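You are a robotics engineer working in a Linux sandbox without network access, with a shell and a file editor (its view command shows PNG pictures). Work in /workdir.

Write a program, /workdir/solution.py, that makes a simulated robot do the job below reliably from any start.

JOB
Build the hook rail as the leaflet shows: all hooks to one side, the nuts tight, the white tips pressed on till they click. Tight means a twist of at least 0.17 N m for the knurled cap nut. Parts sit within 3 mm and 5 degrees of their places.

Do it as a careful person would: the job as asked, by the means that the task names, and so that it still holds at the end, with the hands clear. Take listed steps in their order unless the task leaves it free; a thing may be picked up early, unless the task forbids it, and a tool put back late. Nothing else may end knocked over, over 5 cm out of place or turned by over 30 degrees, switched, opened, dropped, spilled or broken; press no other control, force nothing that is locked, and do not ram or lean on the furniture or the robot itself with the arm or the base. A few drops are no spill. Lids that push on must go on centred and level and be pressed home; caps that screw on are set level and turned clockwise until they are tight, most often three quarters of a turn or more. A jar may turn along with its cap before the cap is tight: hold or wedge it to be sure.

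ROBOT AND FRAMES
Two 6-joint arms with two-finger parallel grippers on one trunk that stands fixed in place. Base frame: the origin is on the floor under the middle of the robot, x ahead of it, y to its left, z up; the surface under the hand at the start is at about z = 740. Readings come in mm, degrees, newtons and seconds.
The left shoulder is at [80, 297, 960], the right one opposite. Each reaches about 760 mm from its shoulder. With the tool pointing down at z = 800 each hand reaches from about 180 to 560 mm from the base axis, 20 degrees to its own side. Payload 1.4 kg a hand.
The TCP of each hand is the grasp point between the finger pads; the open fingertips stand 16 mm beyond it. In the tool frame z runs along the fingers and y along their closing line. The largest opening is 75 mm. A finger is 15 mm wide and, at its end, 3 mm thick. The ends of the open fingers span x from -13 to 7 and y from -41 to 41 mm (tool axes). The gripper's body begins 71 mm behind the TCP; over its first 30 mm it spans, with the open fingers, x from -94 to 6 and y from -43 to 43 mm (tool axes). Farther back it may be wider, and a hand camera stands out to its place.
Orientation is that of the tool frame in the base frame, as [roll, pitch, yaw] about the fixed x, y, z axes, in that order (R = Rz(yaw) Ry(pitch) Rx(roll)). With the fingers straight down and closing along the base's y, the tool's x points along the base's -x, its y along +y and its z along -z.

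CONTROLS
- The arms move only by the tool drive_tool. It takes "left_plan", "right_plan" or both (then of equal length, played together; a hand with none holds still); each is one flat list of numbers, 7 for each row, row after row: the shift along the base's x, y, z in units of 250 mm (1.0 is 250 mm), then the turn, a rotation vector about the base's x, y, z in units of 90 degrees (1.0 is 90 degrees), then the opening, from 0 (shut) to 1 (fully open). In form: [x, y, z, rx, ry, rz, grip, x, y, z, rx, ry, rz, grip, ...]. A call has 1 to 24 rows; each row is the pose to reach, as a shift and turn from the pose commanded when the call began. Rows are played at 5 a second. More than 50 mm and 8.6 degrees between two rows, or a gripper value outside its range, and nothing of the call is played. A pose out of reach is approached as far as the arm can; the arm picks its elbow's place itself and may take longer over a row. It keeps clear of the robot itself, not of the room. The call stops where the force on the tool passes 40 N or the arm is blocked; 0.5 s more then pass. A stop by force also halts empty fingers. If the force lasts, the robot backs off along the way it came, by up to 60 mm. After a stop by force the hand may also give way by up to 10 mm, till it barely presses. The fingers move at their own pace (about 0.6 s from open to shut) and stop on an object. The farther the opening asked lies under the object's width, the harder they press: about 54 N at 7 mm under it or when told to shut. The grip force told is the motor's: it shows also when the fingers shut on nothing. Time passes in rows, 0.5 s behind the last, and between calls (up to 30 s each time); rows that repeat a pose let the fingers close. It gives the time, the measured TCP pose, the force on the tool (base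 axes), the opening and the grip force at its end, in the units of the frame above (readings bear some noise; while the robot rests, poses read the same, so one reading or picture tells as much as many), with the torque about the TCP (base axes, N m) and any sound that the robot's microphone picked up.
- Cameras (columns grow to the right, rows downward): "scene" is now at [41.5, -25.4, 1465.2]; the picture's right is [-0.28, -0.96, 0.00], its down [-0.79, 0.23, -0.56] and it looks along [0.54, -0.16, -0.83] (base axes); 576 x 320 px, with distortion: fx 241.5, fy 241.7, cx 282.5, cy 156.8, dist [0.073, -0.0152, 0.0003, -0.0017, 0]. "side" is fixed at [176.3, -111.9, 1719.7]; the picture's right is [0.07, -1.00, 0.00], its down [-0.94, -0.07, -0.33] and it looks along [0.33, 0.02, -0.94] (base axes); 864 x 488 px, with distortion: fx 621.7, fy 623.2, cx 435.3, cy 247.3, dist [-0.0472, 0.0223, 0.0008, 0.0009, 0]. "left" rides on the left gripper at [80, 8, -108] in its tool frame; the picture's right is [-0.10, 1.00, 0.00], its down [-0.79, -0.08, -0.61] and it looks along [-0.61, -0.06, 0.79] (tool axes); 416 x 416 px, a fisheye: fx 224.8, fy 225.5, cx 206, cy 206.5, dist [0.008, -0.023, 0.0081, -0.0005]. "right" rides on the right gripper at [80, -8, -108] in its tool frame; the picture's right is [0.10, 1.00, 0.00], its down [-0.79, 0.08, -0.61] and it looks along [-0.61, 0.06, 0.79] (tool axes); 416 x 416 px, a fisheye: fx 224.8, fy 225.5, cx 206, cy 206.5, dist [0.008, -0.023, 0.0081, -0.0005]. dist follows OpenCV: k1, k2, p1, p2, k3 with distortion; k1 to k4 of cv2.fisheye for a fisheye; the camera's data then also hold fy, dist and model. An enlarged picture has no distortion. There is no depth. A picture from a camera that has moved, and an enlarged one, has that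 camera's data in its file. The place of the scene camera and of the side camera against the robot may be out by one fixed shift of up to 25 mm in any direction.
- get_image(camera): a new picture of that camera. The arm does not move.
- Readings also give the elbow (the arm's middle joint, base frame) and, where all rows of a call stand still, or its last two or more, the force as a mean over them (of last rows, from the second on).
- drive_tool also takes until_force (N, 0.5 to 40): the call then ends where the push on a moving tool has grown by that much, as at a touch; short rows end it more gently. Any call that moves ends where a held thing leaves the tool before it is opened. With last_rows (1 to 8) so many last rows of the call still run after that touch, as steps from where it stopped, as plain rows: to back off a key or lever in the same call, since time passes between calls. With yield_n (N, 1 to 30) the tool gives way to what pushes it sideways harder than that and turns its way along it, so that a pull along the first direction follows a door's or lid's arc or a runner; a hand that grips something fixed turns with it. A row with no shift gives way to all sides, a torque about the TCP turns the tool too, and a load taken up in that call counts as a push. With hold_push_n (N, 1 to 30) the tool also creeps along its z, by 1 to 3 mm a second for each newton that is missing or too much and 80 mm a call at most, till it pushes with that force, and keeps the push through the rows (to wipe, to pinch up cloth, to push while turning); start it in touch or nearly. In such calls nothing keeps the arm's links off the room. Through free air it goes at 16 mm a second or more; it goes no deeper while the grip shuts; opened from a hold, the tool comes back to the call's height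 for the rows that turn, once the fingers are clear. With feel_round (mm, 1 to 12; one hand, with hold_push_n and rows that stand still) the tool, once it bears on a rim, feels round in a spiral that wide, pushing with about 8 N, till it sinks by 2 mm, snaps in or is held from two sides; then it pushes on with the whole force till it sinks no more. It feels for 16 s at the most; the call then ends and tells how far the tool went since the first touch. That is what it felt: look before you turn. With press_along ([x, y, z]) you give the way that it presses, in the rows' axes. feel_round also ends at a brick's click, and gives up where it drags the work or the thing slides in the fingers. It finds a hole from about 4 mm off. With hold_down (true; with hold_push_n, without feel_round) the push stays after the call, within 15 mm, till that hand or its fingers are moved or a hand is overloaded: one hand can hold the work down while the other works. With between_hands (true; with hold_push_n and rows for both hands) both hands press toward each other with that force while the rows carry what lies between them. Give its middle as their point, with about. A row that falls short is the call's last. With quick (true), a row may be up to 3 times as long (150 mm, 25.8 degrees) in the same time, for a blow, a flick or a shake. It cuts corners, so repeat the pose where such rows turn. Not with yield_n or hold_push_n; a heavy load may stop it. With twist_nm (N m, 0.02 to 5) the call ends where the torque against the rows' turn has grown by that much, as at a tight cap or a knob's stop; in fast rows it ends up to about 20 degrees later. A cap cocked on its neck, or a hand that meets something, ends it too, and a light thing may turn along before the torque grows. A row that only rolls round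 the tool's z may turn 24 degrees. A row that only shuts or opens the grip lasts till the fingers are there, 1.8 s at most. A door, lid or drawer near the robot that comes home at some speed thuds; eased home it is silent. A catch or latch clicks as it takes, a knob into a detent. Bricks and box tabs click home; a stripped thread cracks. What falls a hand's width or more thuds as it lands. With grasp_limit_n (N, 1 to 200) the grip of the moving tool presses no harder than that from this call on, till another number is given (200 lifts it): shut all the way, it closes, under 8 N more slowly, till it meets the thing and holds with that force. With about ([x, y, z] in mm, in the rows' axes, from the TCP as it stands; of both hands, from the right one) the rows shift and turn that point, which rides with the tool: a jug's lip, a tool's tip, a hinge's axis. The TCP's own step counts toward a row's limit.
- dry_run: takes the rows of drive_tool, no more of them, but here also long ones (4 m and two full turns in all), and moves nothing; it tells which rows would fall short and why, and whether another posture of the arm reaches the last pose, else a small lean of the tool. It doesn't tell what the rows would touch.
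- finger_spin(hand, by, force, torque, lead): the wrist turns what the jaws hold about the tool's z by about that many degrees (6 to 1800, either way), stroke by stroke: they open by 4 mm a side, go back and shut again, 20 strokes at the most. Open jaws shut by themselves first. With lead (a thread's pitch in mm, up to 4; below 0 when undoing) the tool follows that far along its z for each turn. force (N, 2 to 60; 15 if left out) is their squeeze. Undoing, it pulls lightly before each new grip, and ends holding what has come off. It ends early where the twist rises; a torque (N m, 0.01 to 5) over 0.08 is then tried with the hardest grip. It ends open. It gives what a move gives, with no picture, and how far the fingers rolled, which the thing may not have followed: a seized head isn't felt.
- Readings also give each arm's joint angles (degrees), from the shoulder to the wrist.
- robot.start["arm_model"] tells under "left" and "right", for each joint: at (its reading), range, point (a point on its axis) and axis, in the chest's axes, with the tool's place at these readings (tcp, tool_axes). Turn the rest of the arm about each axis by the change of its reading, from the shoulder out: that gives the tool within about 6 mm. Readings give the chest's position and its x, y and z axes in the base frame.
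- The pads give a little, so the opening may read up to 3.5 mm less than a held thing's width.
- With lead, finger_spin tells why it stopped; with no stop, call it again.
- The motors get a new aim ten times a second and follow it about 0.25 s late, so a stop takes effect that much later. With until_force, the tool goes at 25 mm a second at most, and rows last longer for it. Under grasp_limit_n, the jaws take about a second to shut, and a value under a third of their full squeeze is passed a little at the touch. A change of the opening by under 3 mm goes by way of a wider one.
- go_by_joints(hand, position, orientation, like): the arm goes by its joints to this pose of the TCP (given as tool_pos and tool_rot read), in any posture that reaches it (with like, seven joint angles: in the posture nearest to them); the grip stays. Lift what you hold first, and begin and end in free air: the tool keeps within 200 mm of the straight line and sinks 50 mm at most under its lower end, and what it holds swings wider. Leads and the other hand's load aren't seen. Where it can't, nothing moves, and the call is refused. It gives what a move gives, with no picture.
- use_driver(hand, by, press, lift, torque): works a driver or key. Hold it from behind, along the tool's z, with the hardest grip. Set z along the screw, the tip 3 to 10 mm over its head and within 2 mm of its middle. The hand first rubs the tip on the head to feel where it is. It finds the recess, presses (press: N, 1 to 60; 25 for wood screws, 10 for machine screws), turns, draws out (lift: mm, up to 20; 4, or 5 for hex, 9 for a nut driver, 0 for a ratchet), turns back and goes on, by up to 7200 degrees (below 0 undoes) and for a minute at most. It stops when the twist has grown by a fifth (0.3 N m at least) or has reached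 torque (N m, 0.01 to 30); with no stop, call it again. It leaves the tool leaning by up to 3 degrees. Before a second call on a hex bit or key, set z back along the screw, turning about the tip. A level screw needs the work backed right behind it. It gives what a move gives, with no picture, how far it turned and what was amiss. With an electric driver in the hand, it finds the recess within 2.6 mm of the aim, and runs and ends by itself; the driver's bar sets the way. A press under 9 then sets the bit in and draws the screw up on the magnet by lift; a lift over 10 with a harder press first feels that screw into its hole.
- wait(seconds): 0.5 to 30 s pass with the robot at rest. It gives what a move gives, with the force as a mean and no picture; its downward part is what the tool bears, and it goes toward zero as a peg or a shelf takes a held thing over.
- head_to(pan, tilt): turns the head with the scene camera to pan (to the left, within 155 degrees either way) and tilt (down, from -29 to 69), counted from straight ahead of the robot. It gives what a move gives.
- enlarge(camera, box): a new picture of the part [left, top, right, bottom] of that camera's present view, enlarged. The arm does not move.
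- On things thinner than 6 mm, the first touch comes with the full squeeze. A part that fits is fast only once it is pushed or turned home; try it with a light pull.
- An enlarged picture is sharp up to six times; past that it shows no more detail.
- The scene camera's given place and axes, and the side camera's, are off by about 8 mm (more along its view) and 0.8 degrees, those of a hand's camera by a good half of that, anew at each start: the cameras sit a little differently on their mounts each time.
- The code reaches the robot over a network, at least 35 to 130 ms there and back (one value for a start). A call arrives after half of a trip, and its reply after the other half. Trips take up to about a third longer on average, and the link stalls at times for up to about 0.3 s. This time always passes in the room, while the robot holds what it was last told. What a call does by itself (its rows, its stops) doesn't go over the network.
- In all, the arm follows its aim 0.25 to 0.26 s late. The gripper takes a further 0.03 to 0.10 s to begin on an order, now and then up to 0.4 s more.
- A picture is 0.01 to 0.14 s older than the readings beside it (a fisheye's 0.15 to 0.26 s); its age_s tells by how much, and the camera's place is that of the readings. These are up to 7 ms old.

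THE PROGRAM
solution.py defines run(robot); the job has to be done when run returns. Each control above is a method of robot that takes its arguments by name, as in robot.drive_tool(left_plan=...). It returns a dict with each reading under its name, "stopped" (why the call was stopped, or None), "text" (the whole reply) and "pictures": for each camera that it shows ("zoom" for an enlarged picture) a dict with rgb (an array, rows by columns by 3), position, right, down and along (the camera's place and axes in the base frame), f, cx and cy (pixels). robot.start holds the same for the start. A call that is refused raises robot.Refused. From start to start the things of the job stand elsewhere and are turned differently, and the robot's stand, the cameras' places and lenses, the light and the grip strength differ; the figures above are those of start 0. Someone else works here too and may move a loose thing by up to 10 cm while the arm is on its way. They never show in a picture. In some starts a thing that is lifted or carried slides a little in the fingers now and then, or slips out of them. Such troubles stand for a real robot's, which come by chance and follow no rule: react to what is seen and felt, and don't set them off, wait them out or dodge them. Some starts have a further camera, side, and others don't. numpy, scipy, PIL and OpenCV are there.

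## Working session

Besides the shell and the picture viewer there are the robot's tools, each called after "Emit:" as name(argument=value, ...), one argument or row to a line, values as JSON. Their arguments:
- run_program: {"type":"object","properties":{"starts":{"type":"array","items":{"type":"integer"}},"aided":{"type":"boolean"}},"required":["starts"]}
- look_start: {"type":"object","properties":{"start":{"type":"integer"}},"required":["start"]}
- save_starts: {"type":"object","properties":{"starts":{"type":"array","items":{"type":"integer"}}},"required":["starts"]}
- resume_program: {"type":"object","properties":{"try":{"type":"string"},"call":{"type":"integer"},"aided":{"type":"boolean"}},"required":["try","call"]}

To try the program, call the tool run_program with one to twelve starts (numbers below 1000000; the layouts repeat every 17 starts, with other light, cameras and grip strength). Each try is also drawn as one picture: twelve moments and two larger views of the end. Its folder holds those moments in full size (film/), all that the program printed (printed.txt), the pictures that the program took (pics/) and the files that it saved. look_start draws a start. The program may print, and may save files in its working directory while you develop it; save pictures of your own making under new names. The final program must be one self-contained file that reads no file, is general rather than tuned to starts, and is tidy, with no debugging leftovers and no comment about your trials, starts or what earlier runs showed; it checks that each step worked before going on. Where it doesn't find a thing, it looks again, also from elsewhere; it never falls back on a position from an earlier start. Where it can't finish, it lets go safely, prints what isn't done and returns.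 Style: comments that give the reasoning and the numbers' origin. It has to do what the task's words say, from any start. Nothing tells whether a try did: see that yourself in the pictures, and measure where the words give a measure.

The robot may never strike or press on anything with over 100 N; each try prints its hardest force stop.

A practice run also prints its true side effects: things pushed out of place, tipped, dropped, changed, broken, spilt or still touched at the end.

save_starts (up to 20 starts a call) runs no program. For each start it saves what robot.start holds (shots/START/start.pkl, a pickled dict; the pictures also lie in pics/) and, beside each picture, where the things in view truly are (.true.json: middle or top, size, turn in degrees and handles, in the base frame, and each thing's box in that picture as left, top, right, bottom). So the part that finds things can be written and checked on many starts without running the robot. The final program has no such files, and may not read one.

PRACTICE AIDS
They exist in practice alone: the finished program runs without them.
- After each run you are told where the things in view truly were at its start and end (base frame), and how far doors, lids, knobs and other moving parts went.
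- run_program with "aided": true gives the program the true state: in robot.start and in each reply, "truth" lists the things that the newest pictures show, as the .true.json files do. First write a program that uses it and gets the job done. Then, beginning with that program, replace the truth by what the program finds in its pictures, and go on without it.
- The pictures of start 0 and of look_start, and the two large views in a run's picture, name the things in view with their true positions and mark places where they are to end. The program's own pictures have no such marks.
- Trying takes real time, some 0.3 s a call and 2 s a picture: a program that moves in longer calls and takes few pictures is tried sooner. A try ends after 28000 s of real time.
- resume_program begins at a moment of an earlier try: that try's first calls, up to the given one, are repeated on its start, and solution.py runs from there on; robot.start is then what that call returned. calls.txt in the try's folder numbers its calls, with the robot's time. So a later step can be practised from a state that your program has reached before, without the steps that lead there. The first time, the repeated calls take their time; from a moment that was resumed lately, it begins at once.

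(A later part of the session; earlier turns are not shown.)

```bash
cd /workdir && cat dev/e22.py && cat build.sh && ls && wc -l src/*.py && tail -n 30 solution.py
```

```text
def run(robot):
    import traceback
    global print
    print=log
    try:
        J=Job(Timed(robot))
        J.persist(lambda: J.plate or J.survey())
        J.calibrate_both()
        save_state(J,"cal")
        J.persist(J.clear_board)
        log('cleared',len(J.loose),J.right.reply['time_s'])
        real=Arm.lower
        def capped(self,depth,force=5):
            return real(self,27 if depth>50 else 2 if force==9 else depth,force)
        Arm.lower=capped
        n=1 if J.right.reply['time_s']>215 else 2
        for seat in seats('spacer')[:n]: J.fit(seat)
    except Exception:
        log(traceback.format_exc())
#!/bin/bash
# build.sh [dev file]: src/*.py (+ dev main) -> solution.py
cd /workdir; cat src/*.py $@ > solution.py; python3 -m py_compile solution.py
__pycache__
a.txt
b.txt
build.sh
bund.py
caldata.pkl
dev
dev0.py
e1.py
ed36.py
ed37.py
ed38.py
ed39.py
ed40.py
ed41.py
ed42.py
ed43.py
final.py
iddata.py
idset.pkl
kin0.py
lay.py
ld.py
lib.py
mkid.py
mont.py
pics
runs
shots
solution.py
solution_039.py
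src
src_022
src_024
src_026
src_031pre
src_033
src_035
src_036a
src_039
start0
stats.py
strip.py
sub.py
t.py
t2.py
t3.py
t4.py
tcal.py
tcal2.py
tcal3.py
tfin.py
tfing.py
th.py
th2.py
th3.py
tid.py
tid2.py
tmap.py
tp40.py
tp41.py
tp43.py
tplan.py
v146.py
v150.py
v152.py
vis0.py
   125 src/10_kin.py
   241 src/15_shapes.py
    54 src/20_view.py
   163 src/25_fit.py
   217 src/30_survey.py
   324 src/40_arm.py
   298 src/50_plan.py
   348 src/60_job.py
   225 src/65_hands.py
   350 src/70_build.py
    11 src/80_run.py
  2356 total
class Timed:
    def __init__(s,r): s.__dict__.update(r=r,T={},n=0)
    def __setattr__(s,k,v): s.__dict__[k]=v
    def __getattr__(s,k):
        import time
        f=getattr(s.r,k)
        if k in ('start','Refused'): return f
        def g(**a):
            t=time.time();r=f(**a);e=s.T.setdefault(k,[0,0]);e[0]+=1;e[1]+=round(time.time()-t,1);s.n+=1;return r
        return g

def run(robot):
    import traceback
    global print
    print=log
    try:
        J=Job(Timed(robot))
        J.persist(lambda: J.plate or J.survey())
        J.calibrate_both()
        save_state(J,"cal")
        J.persist(J.clear_board)
        log('cleared',len(J.loose),J.right.reply['time_s'])
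        real=Arm.lower
        def capped(self,depth,force=5):
            return real(self,27 if depth>50 else 2 if force==9 else depth,force)
        Arm.lower=capped
        n=1 if J.right.reply['time_s']>215 else 2
        for seat in seats('spacer')[:n]: J.fit(seat)
    except Exception:
        log(traceback.format_exc())
```

Emit:
run_program(
  starts=[146,150],
)

```text
start 146: the program ran to its end; ended at 404 s after 214 calls; force stops 0; side effects: none; picture: runs/040_start146/film.png
truly, at the start (base frame, mm): wall plate middle [387.0, -180.0, 768.0], turned -92.0 degrees; face bar middle [475.0, -157.0, 757.0], turned -92.0 degrees; rail spacer middle [299.0, -156.0, 748.0], turned -25.0 degrees; rail hook middle [305.0, -296.0, 760.0], turned 18.0 degrees; rail spacer middle [451.0, 57.0, 748.0], turned 91.0 degrees; rail hook middle [400.0, -445.0, 760.0], turned -155.0 degrees; rail spacer middle [261.0, -77.0, 748.0], turned -14.0 degrees; rail hook middle [474.0, -405.0, 760.0], turned 30.0 degrees; rail spacer middle [361.0, 175.0, 748.0], turned -159.0 degrees; rail hook middle [289.0, -514.0, 760.0], turned -7.0 degrees; knurled cap nut middle [520.0, 220.0, 751.0], turned 173.0 degrees; hook tip middle [175.0, -245.0, 748.0], turned 93.0 degrees; knurled cap nut middle [258.0, 46.0, 751.0], turned 4.0 degrees; hook tip middle [314.0, -104.0, 748.0], turned 53.0 degrees; knurled cap nut middle [256.0, -3.0, 751.0], turned 135.0 degrees; hook tip middle [330.0, 121.0, 748.0], turned -171.0 degrees
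truly, at the end (base frame, mm): wall plate middle [387.0, -180.0, 768.0], turned -92.0 degrees; face bar middle [475.0, -157.0, 757.0], turned -92.0 degrees; rail spacer middle [391.0, -53.0, 756.0], turned -3.0 degrees; rail hook middle [305.0, -296.0, 760.0], turned 18.0 degrees; rail spacer middle [451.0, 57.0, 748.0], turned 91.0 degrees; rail hook middle [400.0, -445.0, 760.0], turned -155.0 degrees; rail spacer middle [261.0, -77.0, 748.0], turned -14.0 degrees; rail hook middle [474.0, -405.0, 760.0], turned 30.0 degrees; rail spacer middle [361.0, 175.0, 748.0], turned -159.0 degrees; rail hook middle [289.0, -514.0, 760.0], turned -7.0 degrees; knurled cap nut middle [520.0, 220.0, 751.0], turned 173.0 degrees; hook tip middle [175.0, -245.0, 748.0], turned 93.0 degrees; knurled cap nut middle [258.0, 46.0, 751.0], turned 4.0 degrees; hook tip middle [314.0, -104.0, 748.0], turned 53.0 degrees; knurled cap nut middle [256.0, -3.0, 751.0], turned 135.0 degrees; hook tip middle [330.0, 121.0, 748.0], turned -171.0 degrees

start 150: the program ran to its end; ended at 285 s after 179 calls; force stops 0; side effects: none; picture: runs/040_start150/film.png
truly, at the start (base frame, mm): wall plate middle [463.0, -57.0, 768.0], turned -102.0 degrees; face bar middle [571.0, -100.0, 757.0], turned -91.0 degrees; rail spacer middle [628.0, -33.0, 748.0], turned 17.0 degrees; rail hook middle [685.0, -365.0, 760.0], turned 7.0 degrees; rail spacer middle [453.0, 155.0, 748.0], turned 111.0 degrees; rail hook middle [450.0, -442.0, 760.0], turned 129.0 degrees; rail spacer middle [282.0, -15.0, 748.0], turned -28.0 degrees; rail hook middle [500.0, -287.0, 760.0], turned -138.0 degrees; rail spacer middle [495.0, 227.0, 748.0], turned -119.0 degrees; rail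 hook middle [520.0, -535.0, 760.0], turned 120.0 degrees; knurled cap nut middle [541.0, 152.0, 751.0], turned -153.0 degrees; hook tip middle [412.0, -295.0, 748.0], turned 36.0 degrees; knurled cap nut middle [395.0, 144.0, 751.0], turned 90.0 degrees; hook tip middle [328.0, -157.0, 748.0], turned 130.0 degrees; knurled cap nut middle [617.0, 221.0, 751.0], turned -63.0 degrees; hook tip middle [309.0, -254.0, 748.0], turned -49.0 degrees
truly, at the end (base frame, mm): wall plate middle [463.0, -57.0, 768.0], turned -102.0 degrees; face bar middle [571.0, -100.0, 757.0], turned -91.0 degrees; rail spacer middle [628.0, -33.0, 748.0], turned 17.0 degrees; rail hook middle [685.0, -365.0, 760.0], turned 7.0 degrees; rail spacer middle [472.0, -16.0, 756.0], turned 102.0 degrees; rail hook middle [450.0, -442.0, 760.0], turned 129.0 degrees; rail spacer middle [489.0, 67.0, 756.0], turned -73.0 degrees; rail hook middle [500.0, -287.0, 760.0], turned -138.0 degrees; rail spacer middle [495.0, 227.0, 748.0], turned -119.0 degrees; rail hook middle [520.0, -535.0, 760.0], turned 120.0 degrees; knurled cap nut middle [541.0, 152.0, 751.0], turned -153.0 degrees; hook tip middle [412.0, -295.0, 748.0], turned 36.0 degrees; knurled cap nut middle [395.0, 144.0, 751.0], turned 90.0 degrees; hook tip middle [328.0, -157.0, 748.0], turned 130.0 degrees; knurled cap nut middle [617.0, 221.0, 751.0], turned -63.0 degrees; hook tip middle [309.0, -254.0, 748.0], turned -49.0 degrees
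```

```bash
cd /workdir && cat runs/040_start146/log.txt | cut -c1-220 | tail -n 70; echo ======; cat runs/040_start150/log.txt | cut -c1-220 | tail -n 70
```

```text
  route 1 55.61
  settle [ 0.6 -1.3 -0.6] [ 0.2 -0.2  0.2]
== sweep [210. 140. 740.] left []
  route 1 35.32
  settle [ 0.3 -0.6 -1. ] [ 0.2  0.2 -0. ]
== sweep [210. 360. 740.] left []
  route 1 35.29
  route 1 22.54
  settle [-0.   0.7  0. ] [0.  0.2 0.2]
== sweep [ 210. -520.  740.] right [('hook', array([ 102., -405.,  740.])), ('nut', array([ 125., -564.,  740.]))]
== examine hook [  86.7 -404.8  740. ] None 259.40
  route 1 27.00
  settle [ 0.  -1.1  0.3] [-0.  -0.1  0.1]
  route 1 33.34
  settle [ 0.3 -0.6  0.6] [-0.2 -0.1 -0.2]
== examine nut [ 124.8 -564.4  740. ] right 271.70
  found 0 [] [] []
  route 1 31.56
  settle [ 0.8 -0.4  0.2] [ 0.1 -0.  -0.2]
== sweep [ 210. -300.  740.] right [('tip', array([ 156., -235.,  740.])), ('hook', array([ 146., -242.,  740.])), ('nut', array([ 126., -313.,  740.])), ('nut', array([ 125., -160.,  740.]))]
  route 1 15.21
  settle [-0.3 -0.  -0.1] [-0.2  0.2 -0.1]
  route 1 15.14
  settle [ 0.1  0.6 -1.2] [-0.1 -0.1  0.2]
== examine tip [ 156.5 -234.9  740. ] right 295.00
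  found 0 [] [] []
== examine nut [ 126.2 -313.2  740. ] None 295.00
== examine nut [ 125.4 -160.4  740. ] None 295.00
  route 1 18.35
  settle [-0.4  0.2 -0.1] [-0.1  0.1  0.1]
== sweep [210. -80. 740.] right [('tip', array([ 157., -234.,  740.]))]
  route 1 14.99
  settle [-0.4 -0.5  1.1] [ 0.1 -0.2 -0.1]
  route 1 14.86
  settle [ 0.  -0.6  0.2] [ 0.1  0.2 -0. ]
== examine tip [ 156.5 -233.6  740. ] right 318.60
  found 0 [] [] []
  route 1 18.89
  route 1 48.06
  settle [-0.6 -0.2 -0. ] [-0.   0.1  0.3]
== sweep [210. 140. 740.] left []
  route 1 34.04
  settle [ 0.3  0.3 -0. ] [ 0.1 -0.1  0.1]
== sweep [210. 360. 740.] left []
  route 1 34.10
  route 1 53.52
  settle [-0.1  0.5  0.3] [-0.  -0.3 -0.1]
== sweep [ 210. -520.  740.] right []
cleared 16 352.80
== fetch spacer 0 0.00 0 spacer right 2.50 [ 280.4 -142.5  740. ] [371.4 -40.4 747.4] 38.43 352.80
  route 1 15.23
  settle [-1.  -0.7 -1.1] [-0.1  0.2 -0. ]
look spacer [ 0.4 -0.6 -0.3] 0.00 0.83
  settle [ 0.9  0.6 -0.4] [-0.1  0.1 -0. ]
look spacer [-0.4  0.1  0.1] 0.00 0.86
shut 18.50 [-0.6 -0.5  1.5] [-0.6  0.8 -0.3]
held 18.50 [-0.7  0.1  1. ] [-0.2  1.   0.1] 0.92
  route 1 16.06
  settle [-0.5 -0.7 -0.4] [-0.  -0.2  0.1]
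held 18.50 [-0.1  0.   0.2] [-0.   0.1 -0. ] 0.95
pin [1.8 0.3 0.5] 0.75
touch 1.24 [-2.3 -1.1  0. ]
  settle [ 1.1  0.2 -1.6] [-0.  -0.1  0.1]
peck 0 0 depth 22.90 [-0.6  0.3] [-2.9 -2.   0.1]
shake 22.09 [0.1 1.1] [-0.8 -0.2  0.3]
shake 22.37 [-0.5  1.2] [-1.5 -2.3  0.3]
shake 23.75 [-0.6  0.5] [2.5 1.1 0.3]
table [373.  -40.  778.8] [2.2 1.1 1.3]
table [372.5 -39.6 778.7] [3.5 0.9 3.6]
slid 35.77 29.00 [3.5 0.9 3.6]
======
  route 1 33.61
  route 1 65.75
fingers left [-3.   0.1  1.5] 0.49
fingers left [-3.   0.2  1.9] [ 0.4 -0.1 -0.3] 0.56
  route 1 86.17
  settle [-1.2 -1.5 -0.5] [ 0.2 -0.   0.1]
  route 1 33.42
  settle [ 0.4 -1.2  0.2] [ 0.2 -0.1  0. ]
  route 1 33.17
  settle [-0.9 -1.2 -0.3] [ 0.2 -0.   0.1]
  route 1 28.94
  settle [-1.2 -1.   0.5] [-0.1 -0.1 -0.2]
  route 1 26.58
  settle [-1.1  0.1 -0.9] [ 0.1  0.1 -0.2]
cal left [0.4 0.1 0.7 0.7 0.4 0.6 1.3 0.4 0.4 0.4 0.7 0.2 0.4 0.3 2.4 1.1]
  route 1 30.93
table [420.7 239.8 754.7] [-1.3  0.1  1.5]
table [420.7 240.  754.6] [ 2.4 -0.2  4.5]
  route 1 32.00
table [299.2 139.2 755.1] [ 2.3 -0.4  3.1]
table [299.2 139.2 755. ] [ 3.3 -1.8  5.2]
  route 1 26.28
table [600.2 299.7 755.3] [-1.1  0.2  3.5]
table [600.1 299.5 755. ] [0.6 0.3 3. ]
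cal [ 0.5  0.2  0.1  1.3 -2.9 -0.5 -3.5  6.5  2.7 -0.3  0.  -0.2  0.1 -0.   0.2  0.8 -0.   0.4] [449.8 -55.6 740.6] [0.4 0.1 0.7 0.7 0.6 0.5 1.1 0.2 0.3 0.4 0.7 0.4 0.3 0.3 2.3 1.1]
STATE cal 110.40 call 112 {'drive_tool': [61, 111.49999999999999], 'head_to': [1, 1.5], 'get_image': [3, 4.0], 'enlarge': [47, 39.49999999999999]}
cleared 17 110.40
== fetch spacer 0 0.00 0 spacer left 2.50 [267.3 -17.2 740. ] [476.3  69.1 748.6] -102.02 170.20
  route 3 41.04
  settle [-0.3 -0.7 -1.9] [-0.2 -0.   0.2]
look spacer [0.2 4.1 0.4] 0.00 0.81
  settle [-0.2 -0.9 -1.6] [-0.  -0.1 -0.1]
look spacer [-1.1 -0.3  0.1] 0.00 0.80
shut 18.10 [ 0.  -0.2  2.3] [ 0.3 -0.7 -0.7]
held 18.10 [ 0.4 -0.1 -0. ] [-0.1  2.1 -0.1] 0.90
  route 1 16.88
  settle [ 0.4  0.4 -0.4] [ 0.4  0.1 -0. ]
held 18.00 [ 0.2 -0.  -0.1] [ 0.1  0.3 -0.1] 0.85
pin [-0.4  0.  -0.4] 0.69
touch 2.51 [0.5 0.  2. ]
  settle [ 1.  -0.7  1. ] [-0.  -0.3 -0. ]
peck 0 0 depth 21.25 [0.5 0.6] [ 2.1 -1.2 -0.5]
shake 20.62 [0.9 0.4] [ 0.3 -0.5  0.5]
shake 23.10 [0.7 1.2] [ 2.1 -2.4 -0.4]
shake 19.99 [0.4 0.6] [0.6 0.1 0.7]
table [474.7  67.6 778.1] [-1.5  1.4  0.3]
table [475.   68.3 777.6] [ 1.  -1.1  4.8]
slid 34.34 29.00 [ 1.  -1.1  4.8]
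== fetch spacer 30 0.00 0 spacer right 2.50 [436.1 156.7 740. ] [458.4 -14.  748.6] 38.07 110.40
  route 1 13.93
  route 1 14.31
  settle [-0.2  0.3  1.3] [ 0.5 -0.4 -0.1]
look spacer [ 5.3  1.7 -0.9] 0.00 0.81
  settle [-0.4 -0.3  0.9] [ 0.2 -0.1 -0.1]
look spacer [ 0.4 -1.2 -0.1] 0.00 0.86
shut 17.80 [-0.4  0.1  1.8] [-0.6 -0.8 -0.7]
held 17.80 [ 0.1 -0.1 -2.1] [ 0.2  0.7 -0.1] 0.96
  route 3 30.09
  settle [-1.2 -1.4 -2.3] [-0.   0.2 -0.2]
held 17.80 [ 0.1 -0.  -0.2] [0.1 0.  0.1] 0.96
pin [ 0.7 -0.5 -0.6] 0.76
touch 0.49 [-1.9 -1.7  1.1]
  settle [-1.  -1.2 -0.5] [-0.1  0.2 -0.1]
peck 0 0 depth 20.65 [-0.5 -0.5] [-1.1  0.5  1. ]
shake 21.34 [ 0.1 -0.1] [0.2 0.6 0.4]
shake 21.23 [-1.   0.5] [-0.7 -0.9 -0.2]
shake 22.61 [-1.2  0.1] [1.8 1.2 0.1]
table [455.3 -16.3 780.7] [0.3 1.  2.4]
table [455.7 -15.6 780.4] [0.2 1.2 4.8]
slid 32.89 29.00 [0.2 1.2 4.8]
```

```bash
cd /workdir && cat src/60_job.py src/65_hands.py
```

```text
# ---------------------------------------------------------------- knowing where things are

# Hand poses for the calibration: stud, yaw against the arm's own direction, tilt, and the
# TCP's height over the stud. They differ in each wrist joint, to tell the errors apart.
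TEST_POSES = dict(right=[(2, 0, 0, 90), (3, 0, 0, 35), (3, 70, 5, 45), (2, -60, 5, 45), (1, 0, 30, 40),
                         (0, 0, 22, 35), (2, 0, -10, 40)],
                  left=[(0, 0, 15, 110), (0, 35, 25, 50), (0, -20, 35, 40), (0, -55, 5, 45), (0, 10, 0, 35)])
# Where the fingertips feel for the table: bearing and distance from the arm's base, and tilt.
TOUCH_SPOTS = dict(right=[(35, 570, 35), (45, 430, 0), (20, 230, 0), (-30, 400, 0), (-15, 570, 35)],
                   left=[(-15, 430, 0), (-35, 280, 0), (-5, 550, 35)])
STUD_SPOT = 50.0 * UP        # in the stud's bright thread, which is what a fit goes by
# Where a hand looks for a missing part, each picture showing 150 mm all round: first
# along the board, which hides that strip from the head, then all over the table.
BY_BOARD = [(210, y) for y in (-300, -80, 140, 360, -520)]
SWEEP = (BY_BOARD + [(210, -740)] + [(420, y) for y in (-740, -520, -300, -80, 140, 360)]
         + [(630, y) for y in (400, 230, 10, -210, -430, -650)])
# The rest under the bar: two blocks and the batten between them.
BAR_REST = [block((-26, 26), (y - 8, y + 8), (-14, 0)) for y in (-85, 85)] + [block((-9, 9), (-85, 85), (-14, -9))]


class Eyes(Workplace):
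    """Finds things with the head camera and the hands' cameras."""

    def __init__(self, robot):
        super().__init__()
        self.robot = robot
        self.right, self.left = Arm(robot, "right"), Arm(robot, "left")
        self.head_error = None
        self.lost = collections.Counter()    # of each sort, how many a whole search has not found
        self.sides = itertools.cycle((0, 0, 60, 0, -60))     # so that a second close look differs from the first

    def travel(self, arm, target, opening=None):
        """Go there, with the other arm out of the way."""
        self.park(self.left if arm is self.right else self.right)
        if arm.play(self.route(arm, target), opening=opening):
            raise Setback("the %s hand was stopped on its way" % arm.side)

    def park(self, arm):
        """Out to its own side, clear of the other arm and of the head camera's view."""
        outward = 85.0 * np.sign(arm.base[1])
        target = arm.base * [1, 1, 0] + flat(outward) * 290 + UP * 1020, attitude(outward, 12)
        if norm(arm.goal[0] - target[0]) > 60:
            if arm.play(self.route(arm, target) if self.plate else arm.arc(arm.goal, target)):
                raise Setback("the %s hand was stopped on its way" % arm.side)

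    def head_map(self):
        self.park(self.left)
        self.park(self.right)
        self.robot.head_to(pan=-12 + next(self.sides) / 12, tilt=60)          # at the middle of the tiles
        lens = View(self.robot.get_image(camera="scene")["pictures"]["scene"])
        boxes = [lens.box(np.array([(x, y, z) for x in xs for y in ys for z in (TABLE, TABLE + 20)]), 96)
                 for xs in TILE_XS for ys in TILE_YS]
        tiles = [View(self.robot.enlarge(camera="scene", box=box)["pictures"]["zoom"]) for box in boxes]
        if self.head_error is None:
            plate = Survey(tiles).strip("plate", 62, TABLE)
            if plate is None:
                raise Setback("the wall plate is not in sight")
            self.head_error = plate.pos[2] - TABLE
        for tile in tiles:
            tile.pos = tile.pos - UP * self.head_error
        return Survey(tiles)

    def survey(self):
        """Bring the list of things up to date with the head camera."""
        self.map, first = self.head_map(), self.plate is None
        level = lambda thing, height: thing.at(self.map.ground(self.map.view.pixels(thing.pos), height))
        if first:
            plate = self.map.strip("plate", 62, TABLE)
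            if plate is None:
                raise Setback("the wall plate is not in sight")
            self.plate = level(plate, TABLE)
        else:
            found = self.map.follow(self.plate, self.fitted)
            log("follow", found.pos - self.plate.pos, found.yaw - self.plate.yaw, found.match)
            # The hand's own sightings are the more exact, unless the plate has been moved since.
            if norm(found.world(STUD_PLACES) - self.plate.world(STUD_PLACES)).max() > 6:
                self.move_plate(found.at(np.r_[found.pos[:2], self.plate.pos[2]]))
        self.leaflet = self.map.leaflet() or self.leaflet
        self.forget(lambda part: part.sort == "bar")
        bar = self.wanted("bar") and self.map.strip("bar", 33, BAR_LIES)
        if bar:
            resting = level(bar, BAR_LIES)
            self.blocks = self.blocks or [Thing("rest", resting.pos, bar.axes, BAR_REST)]
            on_rest = (np.abs(resting.seen_from(self.blocks[0].pos, self.blocks[0].axes).pos) < (26, 80, 9)).all()
            bar = resting if first or on_rest and bar.match > 0.75 else None
        if self.wanted("bar") and self.blocks and not bar:
            between_both = self.plate.at((self.plate.pos + self.blocks[0].pos) / 2)
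            fixed = [self.plate] + self.fitted + self.blocks + ([self.leaflet] if self.leaflet else [])
            bar = self.map.fallen_bar(between_both, fixed)
        self.loose += [bar] if bar else []
        # At first all parts stand upright; one that turns up later may have fallen.
        for guess in map(self.map.part, self.strangers(self.map)):
            (self.loose if first and guess.match > 0.45 else self.doubtful).append(guess)
        log("survey", self.right.reply["time_s"], " ".join("%s %.0f %.0f," % (p.kind, *p.pos[:2]) for p in sorted(self.loose, key=lambda p: p.kind)), "doubtful", " ".join("%s %.0f %.0f," % (p.kind, *p.pos[:2]) for p in self.doubtful), self.plate.pos)
        show(self.map.view, self.things(), "map")

    def forget(self, test):
        self.loose = [part for part in self.loose if not test(part)]
        self.doubtful = [part for part in self.doubtful if not test(part)]

    def strangers(self, scene, cover=()):
        """The patches in this map that no known thing accounts for. Parts that have gone are forgotten."""
        parts = [part for part in self.loose + self.doubtful if part.sort != "bar"
                 and scene.view.shows(scene.view.pixels(part.skin)).all()]
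        known = [thing for thing in self.things() if thing not in parts] + list(cover)
        rest = scene.grey & ~silhouette(scene.view, known)
        for part in parts:
            # Pictures of different cameras disagree by up to 10 mm. What is hidden stays on the list.
            seen = scene.overlay(rest, part, 12)
            if max(seen.match, scene.overlay(scene.grey, part, 0).match) < 0.2:
                log("gone", part.kind, part.pos)
                self.forget(lambda other: other is part)
            else:
                known.append(seen)
        return scene.blobs(known)

    def viewpoint(self, point, height, aside, side):
        """An arm that can look at this point of the table, and its poses for that."""
        for arm in sorted((self.right, self.left), key=lambda arm: arm.strain(point) + 150 * (arm is self.left)):
            poses = self.vantage(arm, point, height, aside, side)
            if poses:
                return arm, poses
        return None, []

    def cover(self, arm, view, point, but=None):
        """What may hide something at that point in this view."""
        return [arm.fingers_in(view)] + [other for other in self.things(but) if other.kind != "plate"
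                                         and other.gap(np.array([point, view.pos])).min() < 120]

    def close_views(self, point, height, side):
        """An arm that can look at this point of the table, and two of its pictures from 50 mm apart."""
        (arm, poses), views = self.viewpoint(point, height, 25, side), []
        for pose in poses:
            self.travel(arm, pose, opening=FULL_OPENING)
            arm.settle(*pose)
            views.append(arm.close_view(point + 10 * UP, 55))
        return arm, views

    def examine(self, guess):
        """Have a close look at a doubtful thing, and put what lies there on the list of parts."""
        if guess.sort == "bar":          # only the head camera shows all of it
            self.survey()
            return
        point = guess.skin.mean(0) * [1, 1, 0] + TABLE * UP
        arm, views = self.close_views(point, 60, next(self.sides))
        self.forget(lambda part: part is guess)
        log("== examine", guess.kind, point, arm and arm.side, self.right.reply["time_s"])
        if not views:
            return
        scene = Survey(views[:1], point[:2] - 130, point[:2] + 130)
        self.forget(lambda part: part in self.doubtful and norm((part.skin.mean(0) - point)[:2]) < 25)
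        for _ in range(3):               # parts that touch make one patch
            near = [patch for patch in self.strangers(scene, [arm.fingers_in(views[0])])
                    if norm((scene.ground(patch, TABLE + 10) - point)[:, :2]).min() < 25]
            covers = [[thing for thing in self.cover(arm, view, point) if thing not in self.doubtful] for view in views]
            part = near and scene.recognise(max(near, key=len), views, covers)
            log("  found", len(near), part and part.kind, part and part.pos, part and part.yaw)
            show(views[0], [part] if part else [], "id")
            show(views[1], [part] if part else [], "id")
            if not part:
                break
            self.forget(lambda other: other.sort != "bar" and part.gap(other.skin).min() < -2)
            self.loose.append(part)

    def known_parts(self):
        """The parts on the table, once all doubts are cleared up."""
        while self.doubtful:
            self.examine(self.doubtful[0])
        return self.loose

    def scan(self, x, y):
        """Look round this point of the table for things that are not on the lists."""
        point = np.array([x, y, TABLE])
        arm, poses = self.viewpoint(point, 130, 0, next(self.sides))
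        if poses:
            self.travel(arm, poses[0], opening=FULL_OPENING)
            arm.settle(*poses[0])
            view = arm.wide_view()
            scene = Survey([view], point[:2] - 170, point[:2] + 170)
            self.doubtful += map(scene.part, self.strangers(scene, [arm.fingers_in(view)]))
            log("== sweep", point, arm.side, [(p.kind, p.pos.round()) for p in self.doubtful])
            show(scene.view, self.things(), "map")

    def search_rail(self, sort):
        """Look for a round part that has dropped onto the rail, where no map shows it. Black on
        black, a lying spacer is clear only from its end, so each stud is looked at from three sides."""
        studs = [Thing("stud", self.plate.world(place)) for place in STUD_PLACES]
        levels = (8,) if self.wanted("bar") else (8, 30)                     # the tops of plate and bar
        offsets = list(itertools.product((-14, 14), (-28, 0, 28), levels))
        best, best_score = None, 0.5         # the plate's corners alone match up to 0.45
        for place, side in itertools.product(STUD_PLACES, (-60, 0, 60)):
            _, views = self.close_views(self.plate.world(place), 90, side)
            near = [thing for thing in studs + self.fitted + self.loose if thing.gap(self.plate.world(place)) < 80]
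            for view, lying, offset in itertools.product(views, (False, True), offsets):
                guess = Thing("lying " * lying + sort, self.plate.world(place + offset))
                rough = search(view, guess, 20, range(0, 360, 8) if lying else (0,), cover=near)
                found = refine(views, rough, [2, 2, 1, 0, 0, 4 * lying], cover=near)
                score = found.match * len(found.edges(view.pos, 2, near)[0]) / len(found.edges(view.pos, 2)[0])
                if score > best_score and min(thing.gap(found.skin).min() for thing in near) > -1.5:
                    best, best_score = found, score
                    log("  on rail", found.kind, found.pos, found.yaw, score)
                    show(view, [found], "rail")
        self.loose += [best] if best else []

    def take_stock(self, sort):
        """Look about until all parts of this sort are known, since a lost one may lie in the
        others' way. One that is not found is looked for again when its turn has come."""
        def count():
            return sum(part.sort == sort for part in self.known_parts())

        def found():
            return count() >= max(self.wanted(sort) - self.lost[sort], 1)

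        def mistaken(parts):
            for part in parts:
                if not found() and part in self.loose and part.sort != "bar":
                    self.examine(part)
            return found()

        if found():
            return
        # From afar one kind can pass for another, most often a nut that mirrors a lamp for a tip.
        surplus = [part for part in self.loose
                   if sum(other.sort == part.sort for other in self.loose) > self.wanted(part.sort)]
        alike = [part for part in self.loose if (sort, part.kind) == ("nut", "tip") and part not in surplus]
        if mistaken(surplus + alike):
            return
        self.survey()
        for point in SWEEP:
            if not found() and sort != "bar":
                self.scan(*point)
        if sort != "bar" and not mistaken(self.loose[:]) and sort in ROUND:
            self.search_rail(sort)
        self.lost[sort] = max(self.wanted(sort) - count(), 0)
        if not count():
            raise Missing("no %s is to be found" % sort)

    def look(self, arm, thing, reach, spread, turns=(0,), but=None, level=True, cover=()):
        """Find the thing in an enlarged picture, within `reach` mm of where it is expected."""
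        view = arm.close_view(thing.skin, reach + 4)
        cover = [*cover, *self.cover(arm, view, thing.pos, but)]
        found = best_fit(view, thing, reach, spread, turns, cover, level)
        show(view, [found], thing.kind, cover)
        return found

    def sight_part(self, arm, part, reach, spread, turns=0, but=None, level=True):
        """Like look, for any part; the bar is too long for one picture."""
        if part.sort == "bar":
            leaning = np.array([0, 0, 1, 1.5, 2]) * (part.kind == "fallen bar")
            return self.look_along(arm, part, reach, [*spread + leaning, 1.0], level)
        if part.kind in ROUND:
            return self.look(arm, part, reach, spread + [0], (0,), but, level)
        return self.look(arm, part, reach, spread + [3], range(-turns, turns + 1, 2), but, level)

    def look_along(self, arm, bar, reach, spread, level):
        """Find the bar from pictures of each hole in sight."""
        spots = [spot for spot in bar.world(STUD_PLACES + 6 * UP) if arm.sees(spot)]
        if not spots:
            return bar.at(bar.pos)
< truncated lines 262-306 >
...      arm.touch_table(pos)
                    break

    def calibrate(self, arm):
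        """Look at the studs from several sides, and work out from that where the hand truly is.
        The right hand also improves on the plate's place; the left goes by that."""
        play = 2.4 if arm is self.right else 0.15
        surveyed, arm.sightings, arm.touches = self.plate, [], []
        arm.errors = np.r_[np.zeros(6), self.right.errors[6:9] * (arm is self.left), np.zeros(9)]
        self.find_mount(arm)
        for index, yaw, tilt, height in TEST_POSES[arm.side]:
            pos = self.plate.world(STUD_PLACES[index]) + UP * (STUD_TOP + height)
            outward = unit((pos - arm.base) * [1, 1, 0])
            axes = attitude(heading(outward) + yaw, tilt)
            poses = [(pos - mm * outward, axes) for mm in range(0 if arm.sightings else 60, 300, 10)]
            pose = next((pose for pose in poses if arm.slack(*pose) > 12
                         and arm.clearance([pose], FULL_OPENING, self.things()) > 15), None)
            if pose is None:
                continue
            self.travel(arm, pose, opening=FULL_OPENING)
            arm.settle(*pose)
            if not arm.sightings:
                # The studs are all alike, so first the plate's ends have to tell which is which.
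                view = arm.wide_view()
                rough = search(view, self.plate, 70, range(-6, 7, 2), 1.5, 3, [arm.fingers_in(view)] + self.fitted)
                show(view, [rough], "plate")
                for spot in STUD_PLACES[[0, 3]] + STUD_SPOT:
                    arm.sight(view, rough.world(spot), spot, 1.5)
                self.move_plate(arm.calibrate(surveyed, play))
            for place in STUD_PLACES:
                stud = Thing("stud", self.plate.world(place))
                if arm.sees(stud.world(STUD_SPOT)):
                    found = self.look(arm, stud, 14, [3, 3, 1, 2, 2, 0])
                    if found.match > 0.35:
                        arm.sight(found.view, found.world(STUD_SPOT), place + STUD_SPOT, 0.12)
            self.move_plate(arm.calibrate(surveyed, play))
        log("cal", arm.side, arm.misfits)
        # Sightings that agree miss by under 4 times their doubt.
        if np.sum(np.less(arm.misfits[2:], 4)) < max(len(arm.misfits) / 2 - 1, len(TEST_POSES[arm.side]) - 2):
            raise Setback("the %s hand's looks at the studs disagree" % arm.side)
        self.feel_table(arm)
        self.move_plate(arm.calibrate(surveyed, play))
        log("cal", arm.errors, self.plate.pos, arm.misfits)


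# ---------------------------------------------------------------- taking up and setting down

TRAIL = 1.3                  # how far over its aim a hand ends that comes down
# The least share of a part's outline that shows when it is there. Edges drown in
# chrome's reflections, and most in those of an upturned hook's saddle.
LEAST_MATCH = {"spacer": 0.4, "tip": 0.55, "upturned hook": 0.2}


def holding(load, place):
    """The hand's pose that brings its load to this place."""
    axes = place.axes @ load.axes.T
    return place.pos - axes @ load.pos, axes


class Hands(Eyes):
    """Takes parts up, and moves them to where the hand that fits them can use them."""

    def grasp(self, arm, grip, part, known):
        """Shut the fingers on the part, which is on the lists as `known`."""
        # Two looks from 45 mm apart tell how far away it is.
        pos, axes = drawn_back(grip.on(part), HOVER)
        sides = [(pos + mm * unit(axes[:, 1] * [1, 1, 0]), axes) for mm in (45, -45, 30, -30, 0)]
        first = next((pose for pose in sides if arm.slack(*pose) > 3 and arm.clearance(
            [pose, ((pos + pose[0]) / 2, axes)], grip.opening, self.things()) > 10), sides[-1])
        self.travel(arm, first, opening=grip.opening)
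        fits, height = [], part.pos[2]
        for reach, play, turns in ((18, 3, 10), (5, 2, 2)):
            if fits:
                arm.move(*drawn_back(grip.on(part), HOVER))
            arm.settle(*(drawn_back(grip.on(part), 24) if fits else first))
            fits.append(self.sight_part(arm, part, reach, [play, play, 1.5, 0, 0], turns, but=known))
            log("look", part.kind, fits[-1].pos - part.pos, wrap(fits[-1].yaw - part.yaw), fits[-1].match)
            if fits[-1].match < LEAST_MATCH.get(part.kind, 0.3):
                raise Gone("a %s is not where it was" % part.kind)
            part = fits[-1] if part.sort == "bar" else crossing(fits, height)
        pos, axes = grip.on(part)
        above = pos + 12 * UP, axes
        if arm.play(arm.line(*above, 6.0) + arm.line(pos - TRAIL * UP, axes, 4.0, above), until_force=12):
            log("met", arm.pose[0] - pos, arm.force)
            if arm.pose[0][2] > pos[2] + 3.5:
                raise Setback("the fingers met something beside a %s" % part.kind)
            arm.move(arm.goal[0] + 2.5 * UP)
        arm.grip(0)
        log("shut", arm.width, arm.force, arm.pose[0] - pos)
        # A hook's saddle is 2 mm wider than its hub. Caught askew, it turns the hook and soon slips.
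        if not -2.6 < arm.width + PAD_GIVE - grip.width < (1.2 if grip.askew else 2.6):
            raise Setback("the fingers missed a %s" % part.kind)
        load = part.seen_from(*arm.pose)
        load.pos[1] -= load.world(grip.pinch)[1]             # the pads centre it between them
        arm.load, arm.hold, arm.source = load.at(load.pos, grip.axes.T), grip, part

    def take(self, arm, grip, part, known):
        """Pick up the part. If that goes wrong, both it and the grip stay in doubt."""
        self.loose.remove(known)
        self.doubtful.append(known)
        self.failures.append((grip, part.pos))
        self.grasp(arm, grip, part, known)
        self.doubtful.remove(known)
        pos, axes = grip.on(arm.source)
        above = pos + 12 * UP, axes
        arm.play(arm.line(*above, 5.0) + arm.line(*drawn_back((pos, axes), HOVER), 15.0, above))
        self.check_load(arm)
        self.failures.pop()

    def check_load(self, arm):
        """Look how the load lies in the hand now; it may have slid."""
        load = arm.load
        found = self.sight_part(arm, load.carried_by(*arm.pose), 6, [1, 1, 1, 2, 2], 16, level=False)
        new = found.seen_from(*found.view.tool)
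        log("held", arm.width, new.pos - load.pos, to_rotvec(new.axes @ load.axes.T), found.match)
        if found.match < min(LEAST_MATCH.get(load.kind, 0.3), 0.3):
            raise Setback("a %s does not lie in the hand as it should" % load.kind)
        arm.load = new
        return found

    def release(self, arm, opening):
        arm.load = None
        arm.grip(opening)
        pos, axes = arm.goal
        arm.play(arm.line(pos + 22 * UP, step=8.0) + [drawn_back((pos, axes), HOVER)])

    def set_down(self, arm, spot):
        """Put the load on the table. One that leans there is left to tip over onto its foot."""
        self.travel(arm, drawn_back(holding(arm.load, spot), HOVER))
        self.check_load(arm)
        pos, axes = holding(arm.load, spot)
        arm.move(pos + 8 * UP, axes, step=5.0, until_force=12)
        touched = arm.lower(18)
        part = arm.load.carried_by(*arm.pose)
        if part.pos[2] > spot.pos[2] + 9:
            raise Setback("something is in the way where a %s is to stand" % part.sort)
        log("set down", bool(touched), part.pos - spot.pos)
        if spot.axes[2, 2] > 0.99 and abs(part.pos[2] - spot.pos[2]) < 6 and touched and part.sort != "bar":
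            self.loose.append(part.at(np.r_[part.pos[:2], spot.pos[2]], turn(2, part.yaw)))
        else:
            self.doubtful.append(part)
        self.release(arm, arm.hold.opening)

    def put_back(self, arm):
        """Free the load from whatever it is on, and leave it where it was taken from."""
        for angle in (1.5, -1.5, 0):
            pos, axes = arm.goal
            height = TABLE + STUD_TOP + 35 - arm.load.carried_by(*arm.pose).skin[:, 2].min()
            if height < 0 or not arm.move(pos + height * UP, step=5.0, until_force=15):
                pos, axes = holding(arm.load, arm.source)
                if arm.slack(pos, axes) < 2:     # it has turned in the fingers
                    pos, axes = arm.hold.on(arm.source)
                self.travel(arm, drawn_back((pos, axes), HOVER))
                arm.feel_toward(pos - 10 * UP)
                break
            arm.move(arm.goal[0] - 2 * UP, turn(2, angle) @ axes)
        self.doubtful.append(arm.load.carried_by(*arm.pose))
        self.release(arm, arm.hold.opening)

    def relay(self, part, fitter):
        """An arm, a grip and the part's poses before and after, to move it to a good place
        for the hand that fits it, and to tip it up if it has fallen; None if there is no way."""
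        arms = sorted((self.right, self.left), key=lambda arm: arm.strain(part.pos) + 100 * (arm is not fitter))
        ways = [turning_over(part.kind)] if part.kind in RESTS else []
        ways += [(None, grips(part.kind, most, any_way=True)) for most in (40, 60)]
        for lean, choices in ways[:1 if part.sort == "bar" else None]:
            spots = self.rest_spots(part) if part.sort == "bar" else self.free_spots(part, fitter, lean)
            for arm in arms:
                plan = self.transfer(arm, part, spots, choices)
                if plan:
                    return arm, *plan
        return None

    def fitters(self, place):
        """The arms that can bring a part to this place on the rail, each with its grips, the best first.
        The right hand has the finer calibration; beyond 535 mm it has to lean over by more than 20 degrees."""
        arms = sorted((self.right, self.left),
                      key=lambda arm: max(norm((place.pos - arm.base)[:2]), 515) + 20 * (arm is self.left))
        for most, arm in itertools.product((30, 44), arms):
            choices = grips(place.kind, most)
            if any(self.best_place(arm, grip, [(0, place)], None)[1] for grip in choices):
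                yield arm, choices

    def next_move(self, place):
        """The part to move next for this place on the rail, the arm, the grip, and the part's
        poses before and after. If no part can go there at once, one is brought nearer or
        stood up, or else a neighbour is cleared out of its way. None if no grip serves."""
        parts = [part for part in self.loose if part.sort == place.kind]
        parts = [part for part in parts if part.pos[2] > TABLE + 6] or parts         # one on the rail is in the way
        neighbours = [other for other in self.loose
                      if other not in parts and min(part.gap(other.pos) for part in parts) < 50]
        for self.margin, movable in [(margin, parts) for margin in MARGINS] + [(MARGINS[1], neighbours)]:
            for fitter, choices in self.fitters(place):
                parts.sort(key=lambda part: (part.kind in RESTS, norm(part.pos - fitter.base)))
                for part in parts:
                    plan = part.kind == place.kind and self.transfer(fitter, part, [(0, place)], choices)
                    if plan:
                        return part, fitter, *plan
                for part in movable:
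                    plan = part.kind != "bar" and self.relay(part, fitter)
                    if plan:
                        return part, *plan
        return None

    def shove(self, parts):
        """Slide one of these parts into the open with the back of the shut fingers."""
        ways = ((part, arm, self.shoving(arm, part))
                for part in parts if part.sort != "bar" for arm in (self.right, self.left))
        part, arm, plan = next((way for way in ways if way[2]), (parts[0], None, None))
        self.loose.remove(part)
        self.doubtful.append(part)
        if not plan:
            raise Setback("no hand can get at a %s" % part.kind)
        (pos, axes), end, shift = plan
        log("== shove", part.kind, arm.side, part.pos, shift, axes[:, 2], arm.reply["time_s"])
        hover = pos - 60 * axes[:, 2], axes
        self.travel(arm, hover, opening=0)
        arm.settle(*hover)
        found = self.sight_part(arm, part, 14, [3, 3, 1.5, 0, 0], 10, but=part)
        log("look", part.kind, found.pos - part.pos, found.match)
        if found.match < LEAST_MATCH.get(part.kind, 0.3):
            raise Gone("a %s is not where it was" % part.kind)
        offset = (found.pos - part.pos) * [1, 1, 0]
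        if arm.move(pos + offset, step=5.0, until_force=8):
            offset[2] += 2.5                                 # it has met the table
        log("behind", arm.pose[0] - pos, arm.force)
        self.doubtful[-1] = found.at(found.pos + shift)
        arm.move(end[0] + offset, end[1], step=5.0, until_force=12)
        log("shoved", arm.pose[0] - end[0], arm.force)
        pos, axes = arm.goal[0] - 4 * unit(shift), arm.goal[1]
        arm.play([(pos, axes)] + arm.line(pos - 60 * axes[:, 2], axes, 15.0, (pos, axes)))

    def clear_board(self):
        """A hand gets at parts by the robot's board only if it leans far out over the plate.
        So they are moved into the open while the plate is still bare."""
        for point in BY_BOARD * 2:       # the second round looks from other sides
            if len(self.known_parts()) < sum(map(self.wanted, ("bar", "spacer", "hook", "nut", "tip"))):
                self.scan(*point)
        board, self.margin = BODY.at(self.right.base - self.right.told_base), MARGINS[0]
        for _ in range(4):
            parts = [part for part in self.known_parts() if board.gap(part.skin * [1, 1, 0] + 850 * UP).min() < HOVER]
            if not parts:
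                return
            move = self.relay(parts[0], self.right)
            if move:
                arm, grip, start, end = move
                log("== clear", parts[0].kind, grip.tilt, start.yaw, arm.side, parts[0].pos, end.pos, arm.reply["time_s"])
                self.take(arm, grip, start, parts[0])
                self.set_down(arm, end)
            else:
                self.shove(parts)

    def fetch(self, seat):
        """Get a part for this seat into a hand. Gives the arm, and the pose that the part is to have on the rail."""
        for _ in range(6):
            self.take_stock(seat.kind)
            move = self.next_move(self.on_plate(seat))
            if not move:
                self.shove([part for part in self.loose if part.sort == seat.kind])
                continue
            part, arm, grip, start, end = move
            final = norm(end.pos - self.on_plate(seat).pos) < 1
            log("== fetch" if final else "== relay", part.kind, grip.tilt, grip.turned, 0, grip.hold, arm.side, self.margin, part.pos, end.pos, end.yaw, arm.reply["time_s"])
            self.take(arm, grip, start, part)
            if final:
                return arm, end
            self.set_down(arm, end)
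        raise Setback("no %s comes to stand where a hand can take it to the rail" % seat.kind)
```

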